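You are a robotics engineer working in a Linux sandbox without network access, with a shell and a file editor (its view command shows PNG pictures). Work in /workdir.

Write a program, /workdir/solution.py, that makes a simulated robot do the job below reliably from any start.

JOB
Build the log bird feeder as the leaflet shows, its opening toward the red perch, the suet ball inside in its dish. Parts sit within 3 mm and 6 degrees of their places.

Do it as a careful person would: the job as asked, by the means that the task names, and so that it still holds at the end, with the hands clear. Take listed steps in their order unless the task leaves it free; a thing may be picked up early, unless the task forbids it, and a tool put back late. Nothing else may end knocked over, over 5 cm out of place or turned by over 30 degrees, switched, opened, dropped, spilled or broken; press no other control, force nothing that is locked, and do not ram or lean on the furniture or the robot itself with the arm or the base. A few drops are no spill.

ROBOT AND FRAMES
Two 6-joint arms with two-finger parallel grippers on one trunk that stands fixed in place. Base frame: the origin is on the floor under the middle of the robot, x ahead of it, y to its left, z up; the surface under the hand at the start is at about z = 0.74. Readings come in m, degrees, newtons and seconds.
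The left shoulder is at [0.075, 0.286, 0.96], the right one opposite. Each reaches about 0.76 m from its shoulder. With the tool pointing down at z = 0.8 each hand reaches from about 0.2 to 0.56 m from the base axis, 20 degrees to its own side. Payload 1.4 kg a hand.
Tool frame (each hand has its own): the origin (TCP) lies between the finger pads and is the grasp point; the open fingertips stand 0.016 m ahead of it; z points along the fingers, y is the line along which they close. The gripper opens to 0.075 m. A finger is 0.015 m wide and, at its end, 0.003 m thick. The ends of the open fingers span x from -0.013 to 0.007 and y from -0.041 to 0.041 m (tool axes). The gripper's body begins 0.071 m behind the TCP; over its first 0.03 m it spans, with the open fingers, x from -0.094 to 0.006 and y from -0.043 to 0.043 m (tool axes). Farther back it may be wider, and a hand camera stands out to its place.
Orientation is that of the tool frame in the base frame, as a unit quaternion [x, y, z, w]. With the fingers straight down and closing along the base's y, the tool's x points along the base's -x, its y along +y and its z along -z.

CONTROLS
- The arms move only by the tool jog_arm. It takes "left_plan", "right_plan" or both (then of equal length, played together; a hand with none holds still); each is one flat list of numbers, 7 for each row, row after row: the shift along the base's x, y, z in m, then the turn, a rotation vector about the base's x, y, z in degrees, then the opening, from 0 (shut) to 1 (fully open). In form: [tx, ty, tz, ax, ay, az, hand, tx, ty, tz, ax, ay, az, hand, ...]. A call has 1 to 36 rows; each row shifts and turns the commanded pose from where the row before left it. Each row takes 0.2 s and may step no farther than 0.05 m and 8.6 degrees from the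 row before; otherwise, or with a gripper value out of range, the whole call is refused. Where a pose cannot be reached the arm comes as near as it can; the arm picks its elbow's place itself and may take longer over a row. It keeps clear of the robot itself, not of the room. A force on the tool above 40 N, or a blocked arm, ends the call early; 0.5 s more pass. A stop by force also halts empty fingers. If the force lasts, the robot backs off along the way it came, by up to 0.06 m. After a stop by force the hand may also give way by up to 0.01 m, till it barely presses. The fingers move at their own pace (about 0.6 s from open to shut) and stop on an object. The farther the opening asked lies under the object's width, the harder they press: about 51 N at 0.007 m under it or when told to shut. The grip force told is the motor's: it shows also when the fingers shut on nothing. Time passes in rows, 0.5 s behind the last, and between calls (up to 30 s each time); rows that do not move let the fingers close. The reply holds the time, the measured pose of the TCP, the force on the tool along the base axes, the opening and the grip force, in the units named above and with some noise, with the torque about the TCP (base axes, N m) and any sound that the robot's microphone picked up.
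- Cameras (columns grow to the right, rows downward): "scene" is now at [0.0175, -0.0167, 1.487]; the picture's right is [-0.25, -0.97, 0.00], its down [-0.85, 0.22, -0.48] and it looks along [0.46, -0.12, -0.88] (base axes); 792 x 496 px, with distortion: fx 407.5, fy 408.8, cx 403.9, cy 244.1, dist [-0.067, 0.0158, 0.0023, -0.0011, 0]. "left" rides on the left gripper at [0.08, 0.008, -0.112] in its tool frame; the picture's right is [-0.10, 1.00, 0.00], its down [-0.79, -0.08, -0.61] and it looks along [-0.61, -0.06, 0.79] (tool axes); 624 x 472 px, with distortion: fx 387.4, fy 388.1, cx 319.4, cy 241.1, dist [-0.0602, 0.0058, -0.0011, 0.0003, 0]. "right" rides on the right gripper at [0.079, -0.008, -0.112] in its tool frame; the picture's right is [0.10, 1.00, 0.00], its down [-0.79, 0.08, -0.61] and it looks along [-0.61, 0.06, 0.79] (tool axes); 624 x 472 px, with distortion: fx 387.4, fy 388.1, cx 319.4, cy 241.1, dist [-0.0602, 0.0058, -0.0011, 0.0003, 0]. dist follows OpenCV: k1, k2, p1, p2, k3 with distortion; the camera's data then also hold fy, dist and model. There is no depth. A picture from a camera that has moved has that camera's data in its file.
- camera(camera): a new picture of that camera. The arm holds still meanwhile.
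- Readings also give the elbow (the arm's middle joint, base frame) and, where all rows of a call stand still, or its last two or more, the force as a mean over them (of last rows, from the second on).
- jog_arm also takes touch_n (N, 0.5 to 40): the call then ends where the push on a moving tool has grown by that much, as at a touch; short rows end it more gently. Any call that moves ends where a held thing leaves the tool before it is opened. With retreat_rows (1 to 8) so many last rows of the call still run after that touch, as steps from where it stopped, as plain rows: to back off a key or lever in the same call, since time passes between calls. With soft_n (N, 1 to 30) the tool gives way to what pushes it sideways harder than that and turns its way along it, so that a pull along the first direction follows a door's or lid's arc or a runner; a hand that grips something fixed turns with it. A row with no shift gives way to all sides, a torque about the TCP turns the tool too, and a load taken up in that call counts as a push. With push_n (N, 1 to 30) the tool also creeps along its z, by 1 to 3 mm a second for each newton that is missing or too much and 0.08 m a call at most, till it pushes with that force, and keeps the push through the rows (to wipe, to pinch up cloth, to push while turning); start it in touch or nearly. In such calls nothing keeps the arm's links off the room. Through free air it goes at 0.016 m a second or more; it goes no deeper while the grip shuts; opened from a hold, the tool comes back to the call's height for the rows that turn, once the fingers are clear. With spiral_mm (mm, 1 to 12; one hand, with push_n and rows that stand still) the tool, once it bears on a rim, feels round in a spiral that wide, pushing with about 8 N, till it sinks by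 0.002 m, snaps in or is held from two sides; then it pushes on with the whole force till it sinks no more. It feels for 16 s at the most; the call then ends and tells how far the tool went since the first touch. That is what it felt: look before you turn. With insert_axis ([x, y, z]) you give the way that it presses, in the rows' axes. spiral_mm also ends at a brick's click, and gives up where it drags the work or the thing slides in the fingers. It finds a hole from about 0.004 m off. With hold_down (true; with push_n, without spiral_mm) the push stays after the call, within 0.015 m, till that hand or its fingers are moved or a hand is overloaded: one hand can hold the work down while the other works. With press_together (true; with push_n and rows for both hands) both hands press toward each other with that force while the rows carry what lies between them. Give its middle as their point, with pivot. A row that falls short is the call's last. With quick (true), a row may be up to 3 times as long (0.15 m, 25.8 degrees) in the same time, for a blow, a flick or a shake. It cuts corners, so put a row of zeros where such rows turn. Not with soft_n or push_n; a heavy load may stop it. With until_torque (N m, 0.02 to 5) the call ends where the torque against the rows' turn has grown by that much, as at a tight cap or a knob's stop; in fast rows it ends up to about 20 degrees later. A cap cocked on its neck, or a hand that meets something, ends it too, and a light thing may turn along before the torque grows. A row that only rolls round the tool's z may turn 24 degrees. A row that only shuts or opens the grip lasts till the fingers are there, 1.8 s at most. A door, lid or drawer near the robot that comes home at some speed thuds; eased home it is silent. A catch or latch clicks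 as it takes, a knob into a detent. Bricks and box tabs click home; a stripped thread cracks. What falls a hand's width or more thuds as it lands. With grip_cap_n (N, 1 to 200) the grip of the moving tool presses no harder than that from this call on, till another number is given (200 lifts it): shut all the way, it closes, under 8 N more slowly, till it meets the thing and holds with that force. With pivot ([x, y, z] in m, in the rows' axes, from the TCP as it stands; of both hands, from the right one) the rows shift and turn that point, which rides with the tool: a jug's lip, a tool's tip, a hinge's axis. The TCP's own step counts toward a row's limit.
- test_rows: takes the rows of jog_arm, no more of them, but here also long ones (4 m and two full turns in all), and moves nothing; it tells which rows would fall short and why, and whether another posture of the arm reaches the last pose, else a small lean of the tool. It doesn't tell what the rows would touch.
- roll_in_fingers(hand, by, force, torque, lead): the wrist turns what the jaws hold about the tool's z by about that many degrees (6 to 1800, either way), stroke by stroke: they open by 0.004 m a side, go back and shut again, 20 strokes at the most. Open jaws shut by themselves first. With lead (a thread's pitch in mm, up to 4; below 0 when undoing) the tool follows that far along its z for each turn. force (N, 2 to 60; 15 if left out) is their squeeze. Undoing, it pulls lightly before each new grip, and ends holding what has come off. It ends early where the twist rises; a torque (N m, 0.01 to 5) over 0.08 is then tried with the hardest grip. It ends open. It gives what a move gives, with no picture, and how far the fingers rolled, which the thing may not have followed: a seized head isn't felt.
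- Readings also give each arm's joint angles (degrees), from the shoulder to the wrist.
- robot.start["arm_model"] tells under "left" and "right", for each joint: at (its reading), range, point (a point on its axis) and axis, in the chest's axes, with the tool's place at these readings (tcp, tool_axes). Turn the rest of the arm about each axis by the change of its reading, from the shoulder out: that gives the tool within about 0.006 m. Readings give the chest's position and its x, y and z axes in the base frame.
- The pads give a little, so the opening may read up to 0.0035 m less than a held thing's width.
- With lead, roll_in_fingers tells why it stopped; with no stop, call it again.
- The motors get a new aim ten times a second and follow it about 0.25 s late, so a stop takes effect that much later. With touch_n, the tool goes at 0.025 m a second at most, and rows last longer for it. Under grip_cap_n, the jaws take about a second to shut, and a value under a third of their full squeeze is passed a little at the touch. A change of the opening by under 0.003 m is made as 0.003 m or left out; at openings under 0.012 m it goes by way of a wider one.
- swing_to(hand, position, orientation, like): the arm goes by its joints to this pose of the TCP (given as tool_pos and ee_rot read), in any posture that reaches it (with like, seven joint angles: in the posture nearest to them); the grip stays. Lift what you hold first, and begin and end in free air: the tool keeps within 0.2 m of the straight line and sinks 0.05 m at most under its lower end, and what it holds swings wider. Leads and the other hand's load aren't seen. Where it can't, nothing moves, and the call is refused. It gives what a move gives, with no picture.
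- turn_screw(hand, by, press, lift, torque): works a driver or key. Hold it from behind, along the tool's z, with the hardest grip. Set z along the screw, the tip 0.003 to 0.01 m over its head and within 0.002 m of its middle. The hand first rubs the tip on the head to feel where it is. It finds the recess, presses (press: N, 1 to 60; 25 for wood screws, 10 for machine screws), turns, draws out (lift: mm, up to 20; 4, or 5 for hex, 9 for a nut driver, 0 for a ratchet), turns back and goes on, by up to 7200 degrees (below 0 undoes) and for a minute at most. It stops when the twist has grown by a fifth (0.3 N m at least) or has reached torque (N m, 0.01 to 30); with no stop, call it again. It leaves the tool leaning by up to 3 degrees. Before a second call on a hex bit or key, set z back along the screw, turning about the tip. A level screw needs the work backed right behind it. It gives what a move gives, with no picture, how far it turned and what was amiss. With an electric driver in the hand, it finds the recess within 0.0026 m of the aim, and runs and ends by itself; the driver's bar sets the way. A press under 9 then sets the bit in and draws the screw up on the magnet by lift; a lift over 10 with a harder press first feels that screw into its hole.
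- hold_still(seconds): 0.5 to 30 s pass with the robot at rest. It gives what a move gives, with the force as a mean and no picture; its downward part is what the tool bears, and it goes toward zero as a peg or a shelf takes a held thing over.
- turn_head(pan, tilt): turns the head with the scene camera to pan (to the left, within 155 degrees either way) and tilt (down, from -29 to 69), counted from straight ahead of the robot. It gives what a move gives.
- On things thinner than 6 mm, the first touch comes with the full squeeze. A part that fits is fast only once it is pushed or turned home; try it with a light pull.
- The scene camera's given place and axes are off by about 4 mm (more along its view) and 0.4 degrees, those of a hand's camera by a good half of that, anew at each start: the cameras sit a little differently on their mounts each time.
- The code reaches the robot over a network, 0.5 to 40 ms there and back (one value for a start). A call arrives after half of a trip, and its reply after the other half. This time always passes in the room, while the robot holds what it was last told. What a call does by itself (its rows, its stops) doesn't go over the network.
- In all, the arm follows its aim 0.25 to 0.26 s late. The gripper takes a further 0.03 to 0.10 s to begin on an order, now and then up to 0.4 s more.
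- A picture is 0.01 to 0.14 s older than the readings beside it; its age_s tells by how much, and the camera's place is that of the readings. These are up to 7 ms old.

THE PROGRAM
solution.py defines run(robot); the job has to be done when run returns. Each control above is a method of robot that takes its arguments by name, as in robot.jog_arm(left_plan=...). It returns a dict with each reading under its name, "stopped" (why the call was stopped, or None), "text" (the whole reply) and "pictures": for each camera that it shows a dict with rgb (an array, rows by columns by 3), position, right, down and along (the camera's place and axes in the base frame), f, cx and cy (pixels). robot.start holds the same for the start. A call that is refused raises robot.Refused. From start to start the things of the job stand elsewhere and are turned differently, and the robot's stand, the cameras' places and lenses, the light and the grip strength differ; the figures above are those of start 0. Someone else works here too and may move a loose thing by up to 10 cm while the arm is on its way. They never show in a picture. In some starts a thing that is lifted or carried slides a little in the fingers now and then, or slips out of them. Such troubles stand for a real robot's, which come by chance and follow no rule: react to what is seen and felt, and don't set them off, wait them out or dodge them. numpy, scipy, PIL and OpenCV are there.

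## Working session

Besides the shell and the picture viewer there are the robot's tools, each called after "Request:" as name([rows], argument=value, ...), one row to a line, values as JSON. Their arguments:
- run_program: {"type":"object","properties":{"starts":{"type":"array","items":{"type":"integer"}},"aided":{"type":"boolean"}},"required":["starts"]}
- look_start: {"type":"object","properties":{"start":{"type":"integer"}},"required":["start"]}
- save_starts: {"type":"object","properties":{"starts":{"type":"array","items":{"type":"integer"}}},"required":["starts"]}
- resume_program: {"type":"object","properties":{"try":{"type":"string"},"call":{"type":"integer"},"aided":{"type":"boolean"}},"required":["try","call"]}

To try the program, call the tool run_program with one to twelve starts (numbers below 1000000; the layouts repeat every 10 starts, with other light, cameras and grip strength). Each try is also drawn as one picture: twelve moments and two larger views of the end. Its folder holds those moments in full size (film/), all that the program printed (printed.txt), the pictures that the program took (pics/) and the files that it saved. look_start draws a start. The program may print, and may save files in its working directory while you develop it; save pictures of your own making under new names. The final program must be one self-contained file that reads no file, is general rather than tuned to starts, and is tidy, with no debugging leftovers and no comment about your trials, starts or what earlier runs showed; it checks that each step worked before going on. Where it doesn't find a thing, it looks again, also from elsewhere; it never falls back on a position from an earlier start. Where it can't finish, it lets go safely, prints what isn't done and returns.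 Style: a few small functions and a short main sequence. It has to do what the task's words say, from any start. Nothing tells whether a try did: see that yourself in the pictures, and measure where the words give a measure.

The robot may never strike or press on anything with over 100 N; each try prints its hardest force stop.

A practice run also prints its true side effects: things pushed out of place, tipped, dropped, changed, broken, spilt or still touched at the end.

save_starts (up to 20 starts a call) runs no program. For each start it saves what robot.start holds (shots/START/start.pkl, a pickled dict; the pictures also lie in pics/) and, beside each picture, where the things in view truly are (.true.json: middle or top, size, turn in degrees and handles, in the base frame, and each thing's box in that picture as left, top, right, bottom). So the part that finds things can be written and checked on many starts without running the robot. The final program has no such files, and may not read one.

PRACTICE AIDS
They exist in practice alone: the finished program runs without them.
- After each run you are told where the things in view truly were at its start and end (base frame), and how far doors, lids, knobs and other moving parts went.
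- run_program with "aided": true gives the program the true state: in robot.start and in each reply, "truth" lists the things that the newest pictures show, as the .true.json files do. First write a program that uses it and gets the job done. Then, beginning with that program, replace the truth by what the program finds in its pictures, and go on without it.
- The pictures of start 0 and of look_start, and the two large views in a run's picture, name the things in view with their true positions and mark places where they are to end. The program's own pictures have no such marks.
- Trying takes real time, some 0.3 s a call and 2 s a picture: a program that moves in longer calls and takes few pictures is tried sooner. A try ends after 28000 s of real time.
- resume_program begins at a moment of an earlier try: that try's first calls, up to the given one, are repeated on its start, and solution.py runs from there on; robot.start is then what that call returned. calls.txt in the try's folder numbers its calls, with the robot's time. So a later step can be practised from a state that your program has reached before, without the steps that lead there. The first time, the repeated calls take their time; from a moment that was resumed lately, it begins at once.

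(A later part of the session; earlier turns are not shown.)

```bash
cd /workdir; cat dev/x5.py; cat dev/resume.json; cat dev/build.py; cat dev/tracer.py; cat src/dd_search.py
```

```text
"""practice only: resumes an earlier try with its saved bench"""
def dev_run(robot):
    import json
    global Bench
    o=json.load(open('/workdir/dev/resume.json')); key=min(o,key=lambda k:abs(o[k]-robot.start['clock']))
    P('RESUME',key,o[key],robot.start['clock'])
    b=load_state(key,robot); Bench.__init__=lambda s,r:s.__dict__.update(b.__dict__)
    _run(robot)
{"/workdir/runs/034_start8002/st/531.pkl":971.7}
import glob,sys
src='\n\n'.join(open(f).read().rstrip('\n')+'\n' for f in sorted(glob.glob('/workdir/src/*.py')))
if 'final' not in sys.argv:
    src+='\n\n'+open('/workdir/dev/tracer.py').read()
    for f in sys.argv[1:]: src+='\n'+open(f).read()
open('/workdir/solution.py','w').write(src); compile(src,'s','exec'); print(src.count('\n'),'lines')
"""debug wrapper: exec'd after the sources; logs to out.txt, saves overlays and bench state"""
import time,pickle,os,traceback,sys
sys.path.insert(0,'/workdir/dev')
from rec import Rec
np.set_printoptions(precision=1,suppress=True,linewidth=250,floatmode='fixed')
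_U=np.array([1e3,1e3,1e3,1/DEG,1/DEG,1/DEG])
_KIND={'pale cross log':'cross','long log':'long','corner stub':'stub','pale gable':'gable','dark ridge beam':'ridge','shingle roof panel':'roof','red bell turret':'turret','green feed dish':'dish','suet ball':'ball','feeder base':'base'}
class _D: pass
def P(*a): print(f'[{_D.robot.n} {time.time()-_D.t0:.0f}s]',*a,file=_D.out,flush=True)
def _draw(o,s=1.5):
    v=o.view; im=cv2.resize((255*(v.rgb/255)**.7).astype(np.uint8),None,fx=s,fy=s,interpolation=cv2.INTER_CUBIC)
    if len(o.points):
      for p,r in zip(v.project(o.placed()[0]),o.rim): cv2.circle(im,tuple(np.round(((p+.5)*s-.5)*8).astype(int)),7,(0,255,255) if r else (0,0,255),-1,cv2.LINE_AA,3)
    return im
def _f(v): return '('+' '.join(f'{x:.1f}' for x in v)+')'
def _i(v): return '('+' '.join(f'{x:.0f}' for x in v)+')'
def _desc(T): return f"{_i(T[:3,3]*1e3)} tilt{math.degrees(math.acos(np.clip(-T[2,2],-1,1))):.0f} lean{math.degrees(math.asin(np.clip(T[2,1],-1,1))):.0f}"
class _Pk(pickle.Pickler):
    def persistent_id(s,o):
        if o is _D.robot: return 'robot'
        if isinstance(o,Shape): return next(k for k,v in SHAPES.items() if v is o)
        if isinstance(o,(Outline,View)): return 'none'
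        if isinstance(o,type) and globals().get(o.__name__) is o: return 'class:'+o.__name__
def _state(b):
    os.makedirs('st',exist_ok=True); _Pk(open(f'st/{_D.robot.n}.pkl','wb')).dump(b)
def load_state(path,robot):
    class Up(pickle.Unpickler):
        def persistent_load(s,i): return robot if i=='robot' else None if i=='none' else globals()[i[6:]] if i.startswith('class:') else SHAPES[i]
    b=Up(open(path,'rb')).load(); b.outlines=[]; return b
def _wrap(owner,name,before=None,after=None):
    g=globals(); f=getattr(owner,name) if owner else g.get(name)
    if f is None: return
    def w(*a,**k):
        c=before(*a,**k) if before else None
        r=f(*a,**k)
        if after: after(r,c,*a,**k)
        return r
    setattr(owner,name,w) if owner else g.__setitem__(name,w)
def _look_b(b,*arms,**k): _state(b); return [a.hand.local for a in arms],time.process_time()
def _look_a(r,c,b,*arms,**k):
    t=f'  look {"".join(a.side[0] for a in arms)} sup'+'/'.join(f'{o.support(b.things)[0]:.2f}'[1:] for o in b.outlines)+' '+' '.join('d'+_f(offset(T,a.hand.local)*_U) for T,a in zip(c[0],arms))
    p=_D.part
    if p is not None:
        t+=' part'+','.join('{:.2f}/{:.0f}'.format(*o.support([p]))[1:] for o in b.outlines)
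        for a in b.arms:
            if a.held: t+=' pinch'+_f(offset(PINCH,a.pinch.local)*_U)
        if _D.goal: t+=' err'+_f(_D.goal()*_U)
        tr=[x for x in (_D.robot.truth or []) if _KIND.get(x['name'])==p.kind]
        if tr and p.parent:
            x=min(tr,key=lambda x:length(x['centre']-p.world[:3,3])); t+=f" T{_i((apply(p.world,p.shape.middle)-x['centre'])*1e3)}"
    P(t,'F'+_i(arms[0].force),f'{time.process_time()-c[1]:.1f}')
    os.makedirs('o',exist_ok=True)
    for i,o in enumerate(b.outlines): cv2.imwrite(f'o/{_D.robot.n}{"bc"[i-1] if i else ""}.jpg',_draw(o)[...,::-1],[1,85])
def _stock_a(r,c,b,v,*a,**k):
    new=[t for t in b.things if t not in c]; gone=[t for t in c if t not in b.things]
    if b.seated and b.outlines: P('  seats',' '.join('{}:{:.2f}/{:.0f}'.format(n,*b.support([p])) for n,p in b.seated.items()))
    P('survey',r,len(b.things),'gone',[t.kind for t in gone],'new',[(t.kind,_i(t.world[:3,3]*1e3),round(t.world[2,2],1)) for t in new] if c else len(new))
    os.makedirs('o',exist_ok=True); cv2.imwrite(f'o/{_D.robot.n}.jpg',_draw(Outline(v,b.things),2)[...,::-1],[1,85])
def _stock_b(b,v,*a,**k): _state(b); return list(b.things)
def _pick_b(b,arm,part,pick,*a):
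    _D.part=part; W=[None]
    _D.goal=lambda: offset(part.world@(pick.tools if part.parent else pick.approach),arm.hand.world)
    P('PICK',part.kind,arm.side,_desc(part.world@pick.approach),f'c{pick.cost:.1f} at{_i((pick.tools@PINCH)[:3,3]*1e3)} w{pick.width*1e3:.0f} o{pick.opening*1e3:.0f} mis{math.degrees(math.acos(min(1,pick.approach[:3,1]@pick.tools[:3,1]))):.0f} q{_i(arm.angles_for(part.world@pick.approach)/DEG)}')
def _put_b(name):
    def f(b,arm,target,*a):
        p=_D.part=arm.held; _D.goal=lambda: offset(target,p.world); T=target@inverse(arm.held_pose())
        if name=='HAND': tk=[x for x in b.arms if x is not arm][0]; _D.goal=lambda: offset(p.world@a[0].tools,tk.hand.world); P('taker',_desc(target@a[0].tools),_i(tk.angles_for(target@a[0].tools)/DEG),'at',_i((a[0].tools@PINCH)[:3,3]*1e3))
        P(name,p.kind,arm.side,_desc(T),'q'+_i(arm.angles_for(T)/DEG))
    return f
_wrap(Bench,'look',_look_b,_look_a); _wrap(Bench,'take_stock',_stock_b,_stock_a)
_wrap(None,'pick_up',_pick_b); _wrap(None,'set_in',_put_b('SEAT')); _wrap(None,'set_down',_put_b('DOWN')); _wrap(None,'hand_over',_put_b('HAND'))
_wrap(None,'close_on',None,lambda r,c,arm,*a,**k:P(f'  shut {arm.opening*1e3:.1f}',_D.robot.last[arm.side+'_finger_force'],'F'+_i(arm.force)))
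_wrap(None,'advance',lambda b,*a:(_state(b),P('=== STEP',b.due.number,b.due.kind)))
_wrap(None,'refit',lambda v,p,m,*a:m.local,lambda r,c,v,p,m,*a:r and P('  REFIT',p.kind,_f(offset(c,m.local)*_U)))
def _chk(b,arm,part,step):
    _D.goal=lambda: min((offset(T,part.local) for T in step.seat@symmetries(part.kind)),key=lambda e:length(e[3:])); P('  CHECK')
_wrap(None,'check_seat',_chk)
def _loc(r,c,clues,kind,*a):
    P('  LOCATE',kind,r and (_i(r.middle*1e3),'up',_f(r.world[2,:3]),'flat' if lies_flat(r) else 'propped'),f'{time.process_time()-c:.0f}s')
    for i,c in enumerate(clues if r else []): cv2.imwrite(f'o/{_D.robot.n}L{i}.jpg',_draw(Outline(c.view,[r],a[1]))[...,::-1],[1,85])
_wrap(None,'locate',lambda *a:time.process_time(),_loc)
_wrap(Arm,'find_fingers',None,lambda r,c,a,p:P('MOUNT',a.side,_f(offset(MOUNTS[a.side],a.camera.local)*_U)))
def _dn(b,arm,part): _D.part=part; _D.goal=None; P('DRAG',part.kind,arm.side,_i(part.middle*1e3))
_wrap(None,'draw_near',_dn)
_wrap(Bench,'measure_house',None,lambda r,c,b,*a:P('HOUSE',' '.join(f'{s.kind[0]}{s.number}'+_f(b.base.world[:2,:3]@b.off_place(s)*1e3) for s in b.stacked)))
_run=run; _print=print
def print(*a,**k):
    if 'file' not in k: _print(f'[{_D.robot.n}] !!',*a,file=_D.out,flush=True)
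    if 'file' not in k and sys.exc_info()[0] not in (None,Trouble): _print('!! CAUGHT',traceback.format_exc(),file=_D.out,flush=True)
    _print(*a,**k)
def run(robot):
    _D.robot=Rec(robot); _D.t0=time.time(); _D.out=open('out.txt','w'); _D.part=_D.goal=None; _D.robot.log=P
    try: (globals().get('dev_run') or _run)(_D.robot)
    except Exception: P(traceback.format_exc()); _print("CRASH",traceback.format_exc()[-150:])
    finally: P(f'END robot {_D.robot.spent:.0f}s cpu {time.process_time():.0f}s')
_wrap(Bench,'gauge',None,lambda r,c,b,*a:a[0].held and P('  LEAN',_f(b.lean()[:2]*1e3),'hand',_f(a[0].hand.world[:3,3]*1e3),' '.join(f'{s.kind[0]}{s.number}'+_f(b.base.world[:2,:3]@b.off_place(s)*1e3) for s in b.stacked[7:])))
def _bh(r,c,b,roof):
    _D.part=roof; _D.goal=lambda: offset(roof.world@r[1].tools,r[0].hand.world)
    P('=== STRAIGHTEN',_f(b.lean()[:2]*1e3),r[0].side,_desc(roof.world@r[1].tools),'at',_i((r[1].tools@PINCH)[:3,3]*1e3),'q',_i(r[0].angles_for(roof.world@r[1].tools)/DEG))
_wrap(None,'batten_hold',None,_bh)
_wrap(None,'let_go',lambda arm,o,*a,**k:P(f'  OPEN {arm.held.kind} +{(o-arm.opening)*1e3:.0f}'))
# ---------------------------------------------------------------- finding things on the table

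FAINT_EDGES = {"dish": 0.55, "ball": 0.6, "leaflet": 0.6}


def on_plane(view, pixels, height=0.0):
    eye, rays = view.camera.world[:3, 3], view.rays(np.asarray(pixels, float))
    return eye + rays * ((TABLE_Z + height - eye[2]) / np.minimum(rays[:, 2], -0.05))[:, None]


def cloth_outline(view):
    cloth = cv2.morphologyEx((view.chances[..., CLOTH] > 0.7).astype(np.uint8), cv2.MORPH_OPEN, np.ones((7, 7)))
    return cv2.convexHull(np.argwhere(cloth.T >= cloth.max()).astype(np.int32))[:, 0]


class Search:
    """Finds things in a view by the pixels that their surfaces would cover; each pixel serves one thing only."""

    def __init__(self, view, known):
        self.view, self.known, self.dice = view, list(known), np.random.default_rng(0)
        self.gains = view.chances - 0.2 - 0.6 * view.chances[..., [CLOTH]]
        self.gains[[0, -1]] = self.gains[:, [0, -1]] = -0.05
        for body in known:
            self.strike(body)

    def keep_to_table(self):
        """Ignores what shows beside the cloth; only the leaflet is tall enough to show above it."""
        table = cv2.fillConvexPoly(np.zeros(self.gains.shape[:2], np.uint8), cloth_outline(self.view), 1)
        paper = np.where(cv2.dilate(table, np.ones((130, 1)), anchor=(0, 0)), self.gains[..., PAPER], -0.05)
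        self.gains[table == 0] = -0.05
        self.gains[..., PAPER] = paper

    def strike(self, body):
        corners = self.view.project(apply(body.world, body.shape.corners))
        low, high = (np.clip(c, 0, self.view.size).astype(int) for c in (corners.min(0) - 3, corners.max(0) + 4))
        if (high > low).all():
            pixels = np.mgrid[low[0]:high[0], low[1]:high[1]].T
            owner = self.view.cast(self.view.rays(pixels.reshape(-1, 2).astype(float)), [body])[2]
            covered = cv2.dilate((owner == 0).reshape(pixels.shape[:2]).astype(np.uint8), np.ones((3, 3)))
            self.gains[low[1]:high[1], low[0]:high[0]][covered > 0] = -0.05

    def score(self, shape, T):
        """The gain of each pose, and the area that it shows."""
        seen = (inverse(self.view.camera.world) @ T).astype(np.float32)
        spots = apply(seen, shape.spots.astype(np.float32))
        toward = -(unit(spots.mean(1, keepdims=True)) @ seen[:, :3, :3])[:, 0]
        areas = np.maximum(toward @ shape.spot_normals.T, 0) * shape.spot_area / spots[..., 2] ** 2
        u, v = np.moveaxis(np.clip(self.view.pixels(spots) + 0.5, 0, self.view.size - 1).astype(int), -1, 0)
        return (self.gains[v, u, shape.spot_materials] * areas).sum(1), areas.sum(1)

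    def guesses(self, kind, rest, near=None):
        """Gain, kind and pose of the best matches for a thing that rests in the given way."""
        shape, dice = SHAPES[kind], self.dice
        seeds = np.argwhere(cv2.blur(self.gains[..., shape.materials[0]], (3, 3)).T > 0.35)
        if len(seeds) < 5:
            return []
        middle, radius = apply(rest, shape.middle), length(shape.high - shape.low) / 2
        centred = shift(-middle[0], -middle[1]) @ rest
        pixels = dice.choice(seeds, 4000) if near is None else near + dice.normal(0, 3, (500, 2))
        tries = np.c_[on_plane(self.view, pixels, middle[2])[:, :2], dice.uniform(0, 360, len(pixels))][None]
        origin, leash = tries[0, :, :2].mean(0), 9 if near is None else 0.025
        for step, count in ((0.25, 60), (0.15, 60), (0.1, 40), (0.06, 25), (0.03, 15), (0.015, 15), (0, 15)):
            gain = self.score(shape, on_table(*tries.reshape(-1, 3).T) @ centred)[0].reshape(tries.shape[:2])
            gain *= length(tries[..., :2] - origin) < leash
            order = np.argsort(-gain.max(0))[:count]
            best, gain = tries[gain.argmax(0)[order], order], gain.max(0)[order]
            scatter = dice.normal(size=(12, count, 3)) * dice.random((12, count, 3)) * [radius, radius, 1 / DEG] * step
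            tries = np.vstack([best[None], best + scatter])
        apart = length((best[:, None] - best) / [0.008, 0.008, 10]) > 1
        return [(gain[i], kind, on_table(*best[i]) @ centred) for i in range(len(best)) if apart[i, :i].all()][:3]

    def judged(self, kind, T):
        """Fits a guess to the picture's edges and rates it."""
        body = Body(T, kind)
        outline = fit([self.view], [body], {body: (T, leeway(body, 8, 8))}, (4, 2), self.known)[0][0]
        (gain,), (area,) = self.score(body.shape, body.local[None])
        share = outline.support([body])[0]
        return gain * share * uprightness(body), share > 0.35 * FAINT_EDGES.get(kind, 1) and gain > 0.15 * area, body

    def find(self, kinds):
        """Finds as many as it can of some things that share a colour."""
        kinds, found = list(kinds), []
        for _ in range(len(kinds) + 2):
            guesses = [guess for kind in dict.fromkeys(kinds) for guess in self.guesses(kind, np.eye(4))]
            if not guesses:
                break
            likeliest = max(guesses, key=itemgetter(0))[1]
            first = max((self.judged(kind, T) for _, kind, T in guesses if kind == likeliest), key=itemgetter(0))
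            near = self.view.project(first[2].middle)
            rivals = [guess for kind in dict.fromkeys(kinds) for rest in rests(kind) for guess in self.guesses(kind, rest, near)[:1]]
            _, sure, body = max([first, *(self.judged(kind, T) for _, kind, T in rivals)], key=itemgetter(0))
            self.strike(body)
            if sure:
                kinds.remove(body.kind)
                found.append(body)
                self.known.append(body)
        return found


class Clues:
    """What a view shows that the known things do not explain."""

    def __init__(self, view, known):
        self.view, view.camera = view, Body(view.camera.world)
        pixels = np.mgrid[:view.size[0]:2, :view.size[1]:2].T
        rays = view.rays(pixels.reshape(-1, 2).astype(float))
        self.distance, material, _ = (a.reshape(pixels.shape[:2]) for a in view.cast(rays, known))
        self.points = view.camera.world[:3, 3] + rays.reshape(*material.shape, 3) * self.distance[..., None]
        expected, chances = cv2.dilate(np.eye(OTHER + 1, dtype=np.uint8)[material], np.ones((3, 3))), view.chances[::2, ::2]
        self.gains = np.where(expected, -0.05, chances - 0.2 - 0.6 * (chances * expected).sum(2, keepdims=True))
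        on_cloth = cv2.fillConvexPoly(np.zeros(material.shape, np.uint8), cloth_outline(view) // 2, 1)
        self.gains[(on_cloth == 0) & (material == CLOTH)] = -0.05

    def seeds(self, material):
        return self.points[cv2.blur(self.gains[..., material], (3, 3)) > 0.3]

    def score(self, shape, T):
        seen = (inverse(self.view.camera.world) @ T).astype(np.float32)
        spots = apply(seen, shape.spots.astype(np.float32))
        toward, pixels = -(unit(spots.mean(1, keepdims=True)) @ seen[:, :3, :3])[:, 0], self.view.pixels(spots)
        u, v = np.moveaxis(np.clip(pixels + 1, 0, self.view.size - 1).astype(int) // 2, -1, 0)
        shown = self.view.holds(pixels) & (length(spots) < self.distance[v, u])
        return (np.where(shown, self.gains[v, u, shape.spot_materials], -0.08) * np.maximum(toward @ shape.spot_normals.T, 0)).mean(1)


def tumbled_poses(clues, kind):
    """The best matches for a part that may lie anyhow, also on other things."""
    shape, dice = SHAPES[kind], np.random.default_rng(0)
    seeds, size = np.vstack([clue.seeds(shape.materials[0]) for clue in clues]), shape.high - shape.low
    if len(seeds) < 3:
        return []
    tries = shift(*dice.choice(seeds, 8000).T) @ shift(z=dice.uniform(0.005, 0.035, 8000))
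    tries[:, :3, :3] = np.eye(3) if kind == "ball" else Rotation.random(8000, 0).as_matrix()
    for step, count in ((0.4, 150), (0.4, 120), (0.3, 100), (0.3, 80), (0.2, 60), (0.2, 50), (0.12, 40), (0.08, 30), (0.05, 30), (0, 30)):
        tries = tries.reshape(-1, *tries.shape[-3:])
        gain = sum(clue.score(shape, tries.reshape(-1, 4, 4) @ pose(-shape.middle)) for clue in clues).reshape(tries.shape[:2])
        order = np.argsort(-gain.max(0))[:count]
        best, gain = tries[gain.argmax(0)[order], order], gain.max(0)[order]
        scatter = dice.normal(size=(30, 6)) * dice.random((30, 6)) ** 2 * step * (np.arange(30) > 0)[:, None]
        tries = best @ np.array([nudge(row) for row in scatter * np.r_[0.02 + size / 3, np.array([4, 2, 2]) * (kind != "ball")]])[:, None]
    return list(best[gain > 0] @ pose(-shape.middle))


def locate(clues, kind, guesses, known):
    """Fits a part that may lie anyhow to several views; gives None where they do not bear it out."""
    def rated(T):
        part = Body(T, kind)
        outlines, _ = fit([clue.view for clue in clues], [part], {part: (T, spread(8, 0.01 if kind == "ball" else 12))}, (8, 4, 2), known)
        shares, amounts = np.array([outline.support([part]) for outline in outlines]).T
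        gain = sum(clue.score(part.shape, part.local[None])[0] for clue in clues) / len(clues)
        sunk = TABLE_Z - apply(part.local, part.shape.corners)[:, 2].min()
        sure = shares @ amounts > 0.25 * FAINT_EDGES.get(kind, 1) * (amounts.sum() + 10) and sunk < 0.006
        return sure * (shares - 0.1) @ amounts * max(gain + 0.05, 0.005) * uprightness(part), part

    results = [(0, None), *map(rated, [*guesses, *tumbled_poses(clues, kind)[:10]])]
    for changes in (turn("x", [90, 180, 270]), turn("z", [90, 180, 270]), shift(np.array([-20, -12, -6, 6, 12, 20]) * MM)):
        if part := max(results, key=itemgetter(0))[1]:
            middle = pose(part.shape.middle)
            results += map(rated, part.local @ middle @ changes @ inverse(middle) if kind != "ball" else [])
    return max(results, key=itemgetter(0))[1]


@functools.cache
def rests(kind):
    """The ways in which a thing can lie on the table."""
    turns = {"stub": [("x", 90), ("y", 90)], "roof": [("x", 164), ("x", 211)], "dish": [("x", 180)], "turret": [("x", 87)],
             "ball": [], "base": [], "leaflet": []}.get(kind, [("x", 90)])
    return [shift(z=-apply(T, SHAPES[kind].corners)[:, 2].min()) @ T for T in [np.eye(4), *(turn(*t) for t in turns)]]


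def uprightness(body):
    """Favours the way up that a thing is most likely to have."""
    return np.interp((body.world @ symmetries(body.kind))[:, 2, 2].max(), (-1, 0, 1), (0.3 if body.kind == "dish" else 0.6, 0.88, 1))


def lies_flat(body):
    heights = np.sort(apply(body.world, body.shape.corners)[:, 2]) - TABLE_Z
    return any(np.abs(heights - np.sort(apply(rest, body.shape.corners)[:, 2])).max() < 0.003 for rest in rests(body.kind))


def leeway(body, mm, degrees):
    """Covariance of a loose thing's step; what lies flat on the table stays so."""
    axes = block_diag(body.local[:3, :3], body.local[:3, :3])
    return axes.T @ spread([mm, mm, 0.05], [0.03, 0.03, degrees]) @ axes if lies_flat(body) else spread(mm, degrees)
```

```bash
cd /workdir/dev; export OMP_NUM_THREADS=1; cat ed.py; cat replay.py; cat sg.sh; grep -n "def support" -A14 ../src/d_vision.py; grep -n "def refit" -A32 ../src/d_vision.py
```

```text
def sub(f,a,b,n=1):
    import glob
    f=glob.glob(f'/workdir/src/{f}*.py')[0]; s=open(f).read(); assert s.count(a)>=1,(f,a); assert n==0 or s.count(a)==n,(f,a,s.count(a)); open(f,'w').write(s.replace(a,b))
from lib import *
from rec import load
import os
BASE_Y=[-.2,-.2,0,-.2,-.2,-.25,-.25,-.2,-.15,-.15]
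class Fake:
    Refused=RuntimeError
    def __init__(s,R): s.R=R; s.n=0; s.start=R[0][2]
    def camera(s,camera):
        s.n+=1; assert s.R[s.n][0]=='camera' and s.R[s.n][1]['camera']==camera,(s.n,s.R[s.n][:2],camera); return s.R[s.n][2]
class Run:
    def __init__(s,name):
        r,st=name.split('_'); s.d=f'/workdir/runs/{int(r):03d}_start{st}'; s.R=list(load(s.d+'/rec.pkl')); s.robot=Fake(s.R)
        s.states=sorted(int(f[:-4]) for f in os.listdir(s.d+'/st'))
        s.base=np.array([.505,BASE_Y[int(st)%10]])
    def state(s,n):
        robot=s.robot; robot.n=n
        class Up(pickle.Unpickler):
            def persistent_load(_,i): return robot if i=='robot' else None if i=='none' else globals()[i[6:]] if i.startswith('class:') else SHAPES[i]
        b=Up(open(f'{s.d}/st/{n}.pkl','rb')).load(); b.outlines=[]; return b
    def cams(s,n):
        c=[]
        while n+1<len(s.R) and s.R[n+1][0]=='camera' and (not c or n not in s.states): n+=1; c.append(s.R[n][1]['camera'])
        return c
    def truth(s,n,body):
        tr=[t for t in s.R[n][2].get('truth') or [] if KIND.get(t['name'])==body.kind]
        c=apply(body.world,body.shape.middle)
        t=min(tr,key=lambda t:length(t['centre']-c),default=None)
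        return t if t and length(t['centre']-c)<.04 else None
#!/bin/bash
/workdir/dev/seg.sh $@ | sed 's/ d([^)]*)//g; s/ look//; s/ [0-9]*s\]/]/; s/ [0-9.]*$//' | cut -c1-170
177:    def support(self, bodies):
178-        """The share of these bodies' edges that the picture bears out, and how much edge there is."""
179-        mine = np.isin(self.owner, [i for i, b in enumerate(self.bodies) if b in bodies])
180-        amount = self.extent[mine].sum()
181-        return (self.weight * (np.abs(self.misses()) < self.slack))[mine].sum() / (amount + 1e-6), amount
182-
183-
184-def fit(views, bodies, priors, reaches=(6, 3, 2), screens=()):
185-    """Moves the frames in priors {body: (local pose, covariance)} until the bodies' edges match the views."""
186-    free = list(priors)
187-    stiffness = block_diag(*[np.linalg.inv(priors[b][1]) for b in free])
188-    for reach in reaches:
189-        outlines = [Outline(view, bodies, screens) for view in views]
190-        for scale in (reach / 2, reach / 3):
191-            for outline in outlines:
240:def refit(views, part, mover, covariance, screens, guesses=()):
241-    """Searches widely for a pose of one part that matches the views clearly better, and tells whether there is one."""
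242-    def rated(start, reaches=(12, 5, 3, 2), freedom=1):
243-        mover.local = start
244-        outlines, _ = fit(views, [part], {mover: (first, covariance * freedom)}, reaches, screens)
245-        step, matched = offset(first, mover.local), sum((share - 0.1) * amount for share, amount in (o.support([part]) for o in outlines))
246-        return matched - step @ np.linalg.solve(covariance, step) / 2, mover.local
247-
248-    first = mover.local
249-    to_beat = rated(first, (2,), 1e-4)[0]
250-    align_roughly(views[-1], [part], mover, covariance, screens)
251-    results = [rated(start) for start in (mover.local, first, *guesses)]
252-    mover.local = max(results, key=itemgetter(0))[1]
253-    within, slides = inverse(mover.world) @ part.world, np.outer([4, 9, 15, 22, 30], [-MM, MM]).ravel()
254-    results += [rated(start) for start in mover.local @ within @ shift(slides[np.abs(slides) < part.shape.high[0]]) @ inverse(within)]
255-    score, best = max(results, key=itemgetter(0))
256-    mover.local = best if score > 1.1 * to_beat + 1.5 else first
257-    return mover.local is best
```

```bash
cd /workdir/dev; grep -n "STEP\|!!\|LOCATE\|gone \['" ../runs/035_start8002/out.txt | cut -c1-170 | head -70
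```

```text
4:[1 1s] === STEP 13 ridge
15:[17 47s] === STEP 13 ridge
35:[55 133s] === STEP 14 roof
52:[85 289s] === STEP 14 roof
69:[120 410s]   LOCATE roof None 2s
72:[125 420s]   LOCATE roof ('(580 10 874)', 'up', '(-0.0 -0.4 0.9)', 'propped') 3s
73:[125 420s] === STEP 14 roof
79:[133] !! Trouble: the left arm stopped in row 1 (left hand): the held thing left the tool; the commanded pose is now the measured one
82:[137 450s] === STEP 14 roof
85:[139] !! Trouble: the roof is not where it was
90:[148 480s]   LOCATE roof ('(580 6 869)', 'up', '(0.0 -0.5 0.9)', 'propped') 2s
91:[148 480s] === STEP 14 roof
99:[160] !! Trouble: the left arm stopped in row 1 (left hand): the held thing left the tool; the commanded pose is now the measured one
102:[164 516s] === STEP 14 roof
111:[179] !! Trouble: the left arm stopped in row 1 (left hand): the held thing left the tool; the commanded pose is now the measured one
114:[183 559s] === STEP 14 roof
117:[185] !! Trouble: the roof is not where it was
122:[194 597s]   LOCATE roof ('(579 9 869)', 'up', '(0.0 -0.5 0.9)', 'propped') 3s
123:[194 597s] === STEP 14 roof
129:[203] !! Trouble: the left arm stopped in row 1 (left hand): the held thing left the tool; the commanded pose is now the measured one
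132:[207 634s] === STEP 14 roof
137:[213] !! Trouble: the right arm stopped in row 1 (right hand): the held thing left the tool; the commanded pose is now the measured one
140:[217 661s] === STEP 14 roof
145:[224] !! Trouble: the right arm stopped in row 1 (right hand): the held thing left the tool; the commanded pose is now the measured one
148:[228 691s] === STEP 14 roof
156:[243] !! Trouble: the fingers missed the roof
159:[247 726s] === STEP 14 roof
164:[254] !! Trouble: the left arm stopped in row 1 (left hand): the held thing left the tool; the commanded pose is now the measured one
167:[258 756s] === STEP 14 roof
184:[285 834s] survey True 19 gone ['roof'] new [('roof', '(296 347 740)', np.float64(1.0))]
187:[290 846s]   LOCATE roof ('(295 351 747)', 'up', '(0.0 -0.0 1.0)', 'propped') 3s
188:[290 847s] === STEP 14 roof
203:[315 963s] === STEP 14 roof
222:[357 1095s]   LOCATE roof ('(571 10 870)', 'up', '(0.0 0.5 0.9)', 'propped') 3s
223:[357 1095s] === STEP 14 roof
226:[359] !! Trouble: the roof is not where it was
231:[368 1124s]   LOCATE roof ('(381 615 792)', 'up', '(0.4 -0.4 -0.8)', 'propped') 2s
232:[368] !! Not done: roof, roof, turret
```

```bash
cd /workdir; sed -n 1,176p src/d_vision.py
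```

```text
# ---------------------------------------------------------------- fitting shapes to pictures

# In pixels: the error of one edge point, and the error that all points of an edge share.
POINT_NOISE, EDGE_NOISE = 0.35, 0.3


class Body:
    """A frame that may hang on a parent frame and may have a shape."""

    def __init__(self, local, kind=None, parent=None):
        self.local, self.kind, self.shape, self.parent = local, kind, SHAPES.get(kind), parent
        self.prior, self.inspected = None, False

    @property
    def world(self):
        return self.parent.world @ self.local if self.parent else self.local

    @property
    def middle(self):
        return apply(self.world, self.shape.middle)

    def chain(self):
        return [self] + (self.parent.chain() if self.parent else [])

    def attach(self, parent):
        self.local, self.parent = inverse(parent.world) @ self.world if parent else self.world, parent


class View:
    """A picture with its lens, the frame of its camera and the likely material of each pixel."""

    def __init__(self, picture, camera):
        self.camera = camera
        self.focal = np.array([picture["f"], picture.get("fy", picture["f"])])
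        self.centre = np.array([picture["cx"], picture["cy"]])
        self.dist = np.array(picture.get("dist", np.zeros(5)), float)
        self.rgb = cv2.GaussianBlur(np.asarray(picture["rgb"], np.float32), (0, 0), 0.6)
        self.size = np.array(self.rgb.shape[1::-1])
        self.chances = material_chances(self.rgb)

    def pixels(self, seen):
        """Pixels of points that are given in the camera's axes."""
        depth = np.maximum(seen[..., 2], 0.01)
        x, y = np.clip(seen[..., 0] / depth, -1.8, 1.8), np.clip(seen[..., 1] / depth, -1.8, 1.8)
        k1, k2, p1, p2, k3 = self.dist
        r2 = x * x + y * y
        gain = 1 + r2 * (k1 + r2 * (k2 + r2 * k3))
        return np.stack([x * gain + 2 * p1 * x * y + p2 * (r2 + 2 * x * x),
                         y * gain + 2 * p2 * x * y + p1 * (r2 + 2 * y * y)], -1) * self.focal + self.centre

    def project(self, points):
        return self.pixels(apply(inverse(self.camera.world), points))

    def rays(self, pixels):
        flat = cv2.undistortPoints(((pixels - self.centre) / self.focal)[:, None], np.eye(3), self.dist)[:, 0]
        return unit(np.c_[flat, np.ones(len(flat))]) @ self.camera.world[:3, :3].T

    def holds(self, pixels, margin=3):
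        return ((pixels > margin) & (pixels < self.size - 1 - margin)).all(-1)

    def likeness(self, pixels, material, lenience):
        """The chance that pixels show a material; anything else but cloth counts by that lenience."""
        u, v = (np.clip(pixels[..., i] + 0.5, 0, self.size[i] - 1).astype(int) for i in (0, 1))
        own = self.chances[v, u, material]
        return own + lenience * (material != CLOTH) * (1 - self.chances[v, u, CLOTH] - own)

    def bareness(self, body):
        """The share of a body's surface in whose place the picture shows the cloth."""
        pixels = self.project(apply(body.world, body.shape.spots - 2 * MM * body.shape.spot_normals))
        return (self.likeness(pixels, CLOTH, 0) * self.holds(pixels)).mean()

    def cast(self, rays, bodies):
        """Distance, material and index of the body (-1: the table) that each ray meets first."""
        eye = self.camera.world[:3, 3]
        distance = (TABLE_Z - eye[2]) / np.minimum(rays[:, 2], -1e-3)
        material, owner = np.full(len(rays), CLOTH), np.full(len(rays), -1)
        for i, body in enumerate(bodies):
            T = body.world
            d, m = body.shape.cast((eye - T[:3, 3]) @ T[:3, :3], rays @ T[:3, :3])
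            hit = d < distance
            distance[hit], material[hit], owner[hit] = d[hit], m[hit], i
        return distance, material, owner


class Outline:
    """The edge points of some bodies that a view should show, with the material on either side."""

    def __init__(self, view, bodies, screens=()):
        self.view, self.bodies = view, list(bodies)
        eye = view.camera.world[:3, 3]
        rows = np.vstack([self.facing(view, body, i) for i, body in enumerate(bodies)])
        self.keep(rows)
        points, along = self.placed()
        rays, far = unit(points - eye), length(points - eye)
        out = unit(np.cross(along, rays)) / view.focal[0]
        probes = np.vstack([rays + 0.3 * out, rays - 2 * out, rays + 2 * out])
        distance, material, owner = (a.reshape(3, -1) for a in view.cast(probes, [*bodies, *screens]))
        free = distance > far - 2 * MM - 6 * far / view.focal[0]
        clear = free[0] & free[2] & (material[1] == self.inner)
        clear &= np.where(self.rim, free[1] | (owner[1] == self.owner), free[1] & (material[2] == self.inner))
        self.keep(rows[clear])
        self.outer, self.slack = material[2][clear], 1.1 + 0.3 * MM * view.focal[0] / far[clear]

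    @staticmethod
    def facing(view, body, index):
        s, T = body.shape, body.world
        rays = unit(s.points - apply(inverse(T), view.camera.world[:3, 3]))
        front_a, front_b = (rays * s.face_a).sum(1) < 0, (rays * s.face_b).sum(1) < 0
        bend, rim = (s.face_a * s.face_b).sum(1), front_a != front_b
        corner, out = s.face_a + s.face_b, unit(np.cross(s.along, rays))
        sign = np.where((out * corner).sum(1) < 0, -1, 1)[:, None]
        rounded = np.where(rim[:, None], out * sign, unit(corner)) - corner / (1 + bend[:, None])
        use = np.where(rim, s.radius >= 0, front_a & (bend < 0.7)) & view.holds(view.project(apply(T, s.points)))
        apart = s.face_a - s.face_b
        brighter = np.sign((apart * out * sign).sum(1) * s.radius) * (apart @ T[2, :3]) * ~rim
        return np.c_[s.points + s.radius[:, None] * rounded, s.along * sign * np.linalg.det(T), s.spacing, s.material, rim,
                     np.full(len(rim), index), brighter, s.fellows][use]

    def keep(self, rows):
        self.points, self.along, (self.spacing, self.brighter, self.fellows) = rows[:, :3], rows[:, 3:6], rows[:, [6, 10, 11]].T
        self.inner, self.rim, self.owner = rows[:, 7].astype(int), rows[:, 8] > 0, rows[:, 9].astype(int)

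    def placed(self):
        T = np.array([b.world for b in self.bodies])[self.owner]
        return (np.einsum("nij,nj->ni", T[:, :3, :3], self.points) + T[:, :3, 3],
                np.einsum("nij,nj->ni", T[:, :3, :3], self.along))

    def search(self, reach):
        """Looks across each edge point, up to reach pixels, for the picture's edge."""
        view, (points, along) = self.view, self.placed()
        at = view.project(points)
        run = view.project(points + along * self.spacing[:, None]) - at
        tangent = unit(run)
        self.normal = np.c_[tangent[:, 1], -tangent[:, 0]]
        steps = np.arange(-reach - 3, reach + 4)
        line = at[:, None] + steps[:, None] * self.normal[:, None]
        if not len(at):
            self.found, self.weight, self.extent = at, np.zeros(0), np.zeros(0)
            return
        colour = sum(cv2.remap(view.rgb, (line + k * tangent[:, None]).astype(np.float32), None, cv2.INTER_LINEAR,
                               borderMode=cv2.BORDER_REPLICATE) for k in (-1, 0, 1)) / 3
        slope = length(colour[:, 2:] - colour[:, :-2])
        before, here, after = slope[:, 1:-3], slope[:, 2:-2], slope[:, 3:-1]
        own = view.likeness(line, self.inner[:, None], 0.75 * (self.outer == CLOTH)[:, None])
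        inside, outside = np.maximum(own[:, :-6], own[:, 1:-5]), np.minimum(own[:, 6:], own[:, 5:-1])
        border, glossy = (self.inner != self.outer)[:, None], (self.inner == GREEN)[:, None]
        fitting = (0.1 + inside) * (0.1 + np.where(border, 1 - outside, outside)) / 1.21
        fitting = np.where(glossy & ~border, np.maximum(inside, outside), fitting)
        rise = np.sign((colour[:, 4:-2] - colour[:, 2:-4]).sum(2))
        fitting *= np.where(rise * (self.brighter[:, None] - (glossy & ~border & self.rim[:, None])) < -0.5, 0.25, 1)
        quality = here ** 2 / (here ** 2 + 14 ** 2) * fitting * (here >= before) * (here > after)
        rows = np.arange(len(at))
        best = (quality * here ** 0.5 * np.exp(-(steps[3:-3] / (reach + 1)) ** 2)).argmax(1)
        a, b, c = before[rows, best], here[rows, best], after[rows, best]
        fine = np.clip((c - a) / (2 * (2 * b - a - c) + 1e-6), -0.5, 0.5)
        bloom = 0.17 * np.log((colour[rows, best + 1].sum(1) + 10) / (colour[rows, best + 5].sum(1) + 10))
        self.found = at + (best - reach + fine - bloom)[:, None] * self.normal
        self.extent = np.minimum(length(run) / 6, 1) * np.where(border | glossy, 1, 0.4)[:, 0]
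        self.weight = quality[rows, best] * self.extent

    def misses(self):
        return ((self.found - self.view.project(self.placed()[0])) * self.normal).sum(1)

    def jacobian(self, free):
        """How each edge point moves across its edge, in pixels, with the steps of the free bodies."""
        view, points = self.view, self.placed()[0]
        at = view.project(points)
        pull = np.stack([((view.project(points + e) - at) * self.normal).sum(1) for e in np.eye(3) * 1e-5], 1) / 1e-5
        blocks = []
        for body in free:
            T = body.world
            sign = np.array([int(body in b.chain()) for b in self.bodies])[self.owner] - (body in view.camera.chain())
            local = pull @ T[:3, :3] * sign[:, None]
            blocks += [local, np.cross((points - T[:3, 3]) @ T[:3, :3], local)]
        return np.hstack(blocks)
```

```bash
cd /workdir; cat src/f_arm.py; sed -n 52,72p runs/035_start8002/out.txt | cut -c1-260
```

```text
# ---------------------------------------------------------------- one arm

MOUNTS = {side: nudge(np.r_[np.multiply(place, MM), np.multiply(lean, DEG)]) for side, place, lean in (
    ("left", (79.45, 7.85, -111.88), (-28.44, -31.35, 91.77)),
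    ("right", (80.54, -8.78, -111.35), (-30.57, -27.72, 81.09)))}
FULL_OPENING = 0.075
PINCH = shift(0.001, 0, 0.008)
JOINT_FRICTION = np.array([0.1, 0.3, 0.3, 0.5, 0.6, 0.45]) * DEG

# How far the true arm may be from its readings: the shoulder's place, each joint's zero, its sag and its play
# under the hand's weight, the tool's place, and a rest that holds for nearby postures only.
ERROR_SIZES = np.sqrt(np.r_[spread(10, 1).diagonal(), (np.array([1.5, 1.5, 2, 3.5, 3, 3]) * DEG) ** 2,
                            (np.array([0.01, 1.5, 2, 4, 4, 4]) * DEG) ** 2,
                            (np.array([0.01, 0.01, 0.01, 0.5, 0.5, 0.4]) * DEG) ** 2,
                            spread(1.5, 0.4).diagonal(), spread(1.5, 0.45).diagonal()])


class Trouble(Exception):
    """A step did not go as planned."""


def camera_pose(picture):
    axes = np.array([picture[name] for name in ("right", "down", "along")]).T
    return pose(picture["position"], Rotation.from_matrix(axes).as_matrix())


class Arm:
    """Moves one arm by joint angles and learns from its camera where the hand truly is."""

    def __init__(self, robot, side):
        self.robot, self.side = robot, side
        self.shoulder = shift(0.06, 0.3 * SIDE[side], robot.start["chest position"][2])
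        self.errors, self.doubt = np.zeros((6, 6)), np.diag(ERROR_SIZES ** 2)
        self.forearm, self.wrist, self.hand = (Body(np.eye(4), kind) for kind in ("forearm", "wrist", "palm"))
        self.camera = Body(MOUNTS[side], None, self.hand)
        self.fingers = [Body(np.eye(4), "finger", self.hand) for _ in range(2)]
        self.bodies = [self.forearm, self.wrist, self.hand, *self.fingers]
        self.pinch = Body(PINCH, None, self.hand)
        self.held, self.good_hold, self.unlucky = None, True, []
        self.grip, self.lag = FULL_OPENING, JOINT_FRICTION
        self.read(robot.start)
        self.aim = self.seen_at = self.q

    def read(self, reply):
        tool = pose(reply[self.side + "_tool_pos"], Rotation.from_quat(reply[self.side + "_ee_rot"]).as_matrix())
        self.q, self.opening = backward(inverse(self.shoulder) @ tool), reply[self.side + "_opening"]
        self.force = np.array(reply[self.side + "_wrist_force"])
        self.forearm.local, self.wrist.local, self.hand.local = self.links_at(self.q)
        for finger, sign in zip(self.fingers, (1, -1)):
            finger.local = np.diag([1, sign, 1, 1]) @ shift(y=self.opening / 2)

    def loads(self, q):
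        levers = weight_levers(q)
        return np.stack([np.ones_like(levers), levers, np.tanh(levers / 0.008)], -2)

    def links_at(self, q):
        """The true poses of forearm, wrist and tool at these readings."""
        frames = joint_frames(q + (self.loads(q) * self.errors[1:4]).sum(-2))
        return self.shoulder @ nudge(self.errors[0]) @ [frames[2], frames[3], frames[6] @ nudge(self.errors[4:].sum(0))]

    def tool_at(self, q):
        return self.links_at(q)[2]

    def true_angles(self, T, **limit):
        return backward(inverse(self.shoulder @ nudge(self.errors[0])) @ T @ inverse(nudge(self.errors[4:].sum(0))), **limit)

    def angles_for(self, T):
        """The readings at which the tool truly has these poses, or comes near them with the elbow still bent."""
        q = self.true_angles(T, least_bend=max(9 * DEG + self.errors[1, 2], 5 * DEG))
        return np.clip(q - (self.loads(q - self.errors[1]) * self.errors[1:4]).sum(-2), JOINT_LOW, JOINT_HIGH)

    def shortfall(self, T):
        return length(offset(self.tool_at(self.angles_for(T)), T)[:3])

    def sensitivity(self):
        T, J = forward(self.q), jacobian(self.q)
        back = T[:3, :3].T
        carried = np.block([[back, back @ np.cross(T[:3, 3], np.eye(3))], [0 * back, back]])
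        return np.hstack([carried, *(J * load for load in self.loads(self.q)), np.eye(6), np.eye(6)])

    def expect(self):
        """The pose that the hand should have now, and its covariance."""
        kept = np.r_[np.ones(30), np.full(6, 0.9 * math.exp(-length(self.q - self.seen_at) / 0.6))]
        self.errors[5] *= kept[-1]
        self.doubt = self.doubt * np.outer(kept, kept) + np.diag((1 - kept ** 2) * ERROR_SIZES ** 2)
        self.seen_at, self.hand.local, H = self.q, self.tool_at(self.q), self.sensitivity()
        return self.hand.local, H @ self.doubt @ H.T

    def learn(self, doubt):
        """Takes over the hand's pose as a fit has left it."""
        H, seen = self.sensitivity(), self.hand.local
        before = H @ self.doubt @ H.T
        gain = self.doubt @ H.T @ np.linalg.inv(before)
        for _ in range(3):
            self.errors += (gain @ offset(self.tool_at(self.q), seen)).reshape(6, 6)
        self.doubt -= gain @ (before - doubt) @ gain.T

    @property
    def rest(self):
        """A posture out of the head's view; what the hand holds stays over the table."""
        return np.array([SIDE[self.side] * (25 if self.held else 80), 0, 103, 68, 0, 0]) * DEG

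    def bearing(self, point):
        return math.atan2(*(point - self.shoulder[:3, 3])[1::-1]) / DEG

    def distance(self, point):
        return length((point - self.shoulder[:3, 3])[:2])

    def homeward(self, point):
        return unit((self.shoulder[:3, 3] - point) * [1, 1, 0])

    def held_pose(self):
        return self.pinch.local @ self.held.local

    def picture(self):
        picture = self.robot.camera(camera=self.side)["pictures"][self.side]
        self.q = backward(inverse(self.shoulder) @ camera_pose(picture) @ inverse(MOUNTS[self.side]))
        return picture

    def find_fingers(self, pictures):
        """Measures how the camera sits on its mount: in the mean of unlike pictures only the fingers stay dark."""
        view, mount = View(pictures[0] | {"rgb": np.mean([p["rgb"] for p in pictures], 0)}, self.camera), MOUNTS[self.side]
        view.chances[..., METAL] = np.interp(colour_features(view.rgb)[..., 0], (-0.5, -0.1), (1, 0))
        view.chances[..., CLOTH] = 1 - view.chances[..., METAL]

        def rated(start):
            self.camera.local = start
            outlines, _ = fit([view], self.fingers, {self.camera: (mount, spread([2, 2, 3], 0.25))}, (20, 12, 8, 5, 3), [self.hand])
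            return outlines[0].support(self.fingers)[0], self.camera.local

        starts = [mount @ pose(np.multiply(step, MM)) for step in [(0, 0, 0), *box((-2, 2), (-2, 2), (-4, 4))]]
        self.camera.local = max(map(rated, starts), key=itemgetter(0))[1]

    def follow(self, path, pace=1.0, **options):
        """Goes straight from one set of joint angles to the next, at that share of the greatest speed."""
        rows = []
        for (a, b), share in zip(itertools.pairwise([self.aim, *path]), np.broadcast_to(pace, len(path))):
            fine = self.steps(a, b, 20)
            most = max(length(fine[:, :3]).max() / 0.045, length(fine[:, 3:]).max() / 8, np.abs(b - a).max() / 4)
            rows += list(self.steps(a, b, max(1, math.ceil(20 * most / share))))
        self.aim = path[-1]
        for part in np.array_split(np.c_[rows, np.full(len(rows), self.grip / FULL_OPENING)], math.ceil(len(rows) / 36)):
            reply = self.robot.jog_arm(**{self.side + "_plan": part.ravel().tolist()}, **options)
            self.read(self.robot.hold_still(seconds=1.5) if reply["stopped"] else reply)
            self.check(reply)

    def check(self, reply):
        """Raises the trouble that has ended a move early, if any."""
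        short_by = length((forward(self.q) - forward(self.aim))[:3, 3]) * ("out of reach" in reply["text"])
        if reply["stopped"] or short_by > 0.012:
            self.aim = self.q
        if self.held and self.opening < 0.0025:
            part, self.held, self.aim = self.held, None, self.q
            raise Trouble(f"the {part.kind} has slipped out of the fingers")
        if reply["stopped"] or short_by > (0.012 if "would meet" in reply["text"] else 0.05):
            raise Trouble(f"the {self.side} arm {reply['stopped'] or 'cannot get there'}")

    @staticmethod
    def steps(a, b, count):
        T = forward(np.linspace(a, b, count + 1))
        turns = Rotation.from_matrix(T[1:, :3, :3] @ T[:-1, :3, :3].transpose(0, 2, 1))
        return np.c_[np.diff(T[:, :3, 3], axis=0), turns.as_rotvec(degrees=True)]

    def line(self, start, goal):
        step = offset(start, goal)
        shares = np.linspace(0, 1, 2 + int(length(step[:3]) / 0.007))
        return self.angles_for(np.array([start @ nudge(step * share) for share in shares]))

    def glide(self, goal, start=None, via=(), pace=0.2):
        """Moves the tool straight. From a given start, all joints first take up their play, so the stroke repeats well."""
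        q = self.line(self.hand.world if start is None else start, goal)
        moving = np.abs(q[-1] - q[0]) > 0.7 * JOINT_FRICTION
        self.lag = np.where(moving, np.sign(q[-1] - q[0]) * JOINT_FRICTION, self.lag)
        run_up = [] if start is None else [*via, q[0] - 2.5 * self.lag, q[0] - 2.5 * self.lag, q[0] + self.lag]
        self.follow([*run_up, *(q[1:] + self.lag)], [0.8] * len(run_up) + [pace] * (len(q) - 1))

    def settle(self):
        """After a glide through free air: works out from the readings where the commanded pose has got to."""
        self.aim = self.q + self.lag

    def set_grip(self, opening, **options):
        self.grip = min(opening, FULL_OPENING)
        self.follow([self.aim], **options)
[85 289s] === STEP 14 roof
[85 289s] SEAT roof right (538 -90 887) tilt81 lean64 q(4 50 106 -49 65 -97)
[89 303s]   look rl sup.37/.52 d(4.9 6.4 -2.0 -0.5 1.5 -0.4) d(-3.2 1.2 -1.8 -0.4 0.5 -0.2) part.29/127,.49/113 pinch(0.9 0.1 -1.0 0.4 -0.2 0.1) err(-0.2 -5.5 53.7 -0.2 -0.6 -2.0) F(-4 -1 1) 3.2
[92 312s]   look rl sup.27/.53 d(-0.2 0.5 0.3 -0.1 -0.1 0.1) d(-0.6 -0.7 0.0 0.2 0.1 0.8) part.27/127,.51/139 pinch(1.0 0.1 -1.4 0.4 0.1 0.1) err(0.9 -4.4 24.1 0.8 -0.7 -0.4) F(-0 -1 2) 3.5
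[95 322s]   look rl sup.28/.51 d(0.0 0.1 0.8 0.0 0.1 0.0) d(-0.2 -0.2 -0.3 -0.0 0.0 -0.0) part.29/115,.51/143 pinch(1.2 0.1 -1.8 0.5 0.2 0.1) err(0.7 -0.5 15.0 -0.1 -0.0 0.1) F(1 0 2) 3.4
[98 331s]   look rl sup.27/.52 d(0.5 -0.1 1.2 -0.0 0.1 -0.1) d(-0.1 -0.1 -0.2 -0.0 0.0 -0.0) part.28/127,.51/143 pinch(1.3 0.1 -1.9 0.4 0.2 0.1) err(-0.2 -2.2 15.2 -0.1 0.3 0.1) F(1 -1 2) 3.3
[101 341s]   look rl sup.28/.55 d(-0.7 0.5 -0.3 -0.0 -0.0 -0.0) d(-0.2 0.3 0.0 0.0 0.1 -0.0) part.40/62,.52/131 pinch(1.2 0.1 -2.2 0.4 0.2 0.1) err(-0.4 -2.0 6.4 0.1 -0.2 0.3) F(1 -0 1) 3.5
[104 356s]   look rl sup.23/.54 d(-0.6 0.4 -1.1 0.0 0.1 0.1) d(-0.4 0.7 0.2 0.1 0.1 -0.0) part.29/33,.59/108 pinch(1.7 0.1 -1.9 0.3 -0.0 0.1) err(-0.5 -0.6 1.1 0.2 -0.3 -0.0) F(0 -1 2) 3.5
[104 356s]   OPEN roof +27
[106 365s]   CHECK
[108 370s]   look rl sup.23/.55 d(1.5 -2.0 1.1 -0.4 0.4 0.2) d(-0.2 0.3 -0.0 0.1 0.0 0.0) part.36/58,.62/106 err(-0.6 -2.4 1.1 0.6 -0.1 0.1) F(4 1 -4) 3.7
[112 380s]   look rl sup.38/.43 d(2.3 -2.6 -0.6 0.4 0.6 -1.6) d(2.9 -1.1 1.9 0.1 0.1 0.1) part.11/40,.27/8 err(2.0 -4.4 2.2 0.2 0.1 0.2) F(4 1 -0) 2.7
[112 380s] HOUSE c2(1.0 -0.2) c3(0.3 -0.0) l4(1.0 0.1) s5(1.8 0.4) s6(1.0 0.8) c7(2.5 1.0) c8(1.4 1.1) l9(1.1 -0.0) l10(1.7 1.9) g11(1.6 0.4) g12(1.4 2.0) r13(1.0 0.8)
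[115 388s]   seats 0:0.00/0 1:0.05/1 2:0.63/5 3:0.61/5 4:0.29/5 5:0.49/5 6:0.39/5 7:0.65/4 8:0.72/4 9:0.03/0 10:0.67/23 11:0.53/20 12:0.52/22 13:0.53/41
[115 388s] survey True 19 gone [] new [('roof', '(675 -9 740)', np.float64(1.0))]
[117 395s]   look r sup.05 d(-0.1 2.1 -0.5 -0.1 0.0 -0.4) part.00/0 err(-558.6 364.6 645.0 0.1 -40.2 -80.1) F(-1 -1 4) 0.4
[119 401s]   look r sup.26 d(0.9 3.0 -0.8 -0.1 0.1 0.1) part.00/0 err(-558.6 364.6 645.0 0.1 -40.2 -80.1) F(1 0 4) 0.7
[120 410s]   LOCATE roof None 2s
[122 413s]   look l sup.58 d(-1.2 1.7 -1.0 -0.4 -1.1 0.1) part.00/0 err(-558.6 364.6 645.0 0.1 -40.2 -80.1) F(-3 -4 -1) 0.0
[124 416s]   look l sup.00 d(-0.1 0.0 -0.1 -0.1 -0.0 -0.0) part.00/0 err(-558.6 364.6 645.0 0.1 -40.2 -80.1) F(-4 -3 -1) 0.1
[125 420s]   LOCATE roof ('(580 10 874)', 'up', '(-0.0 -0.4 0.9)', 'propped') 3s
```

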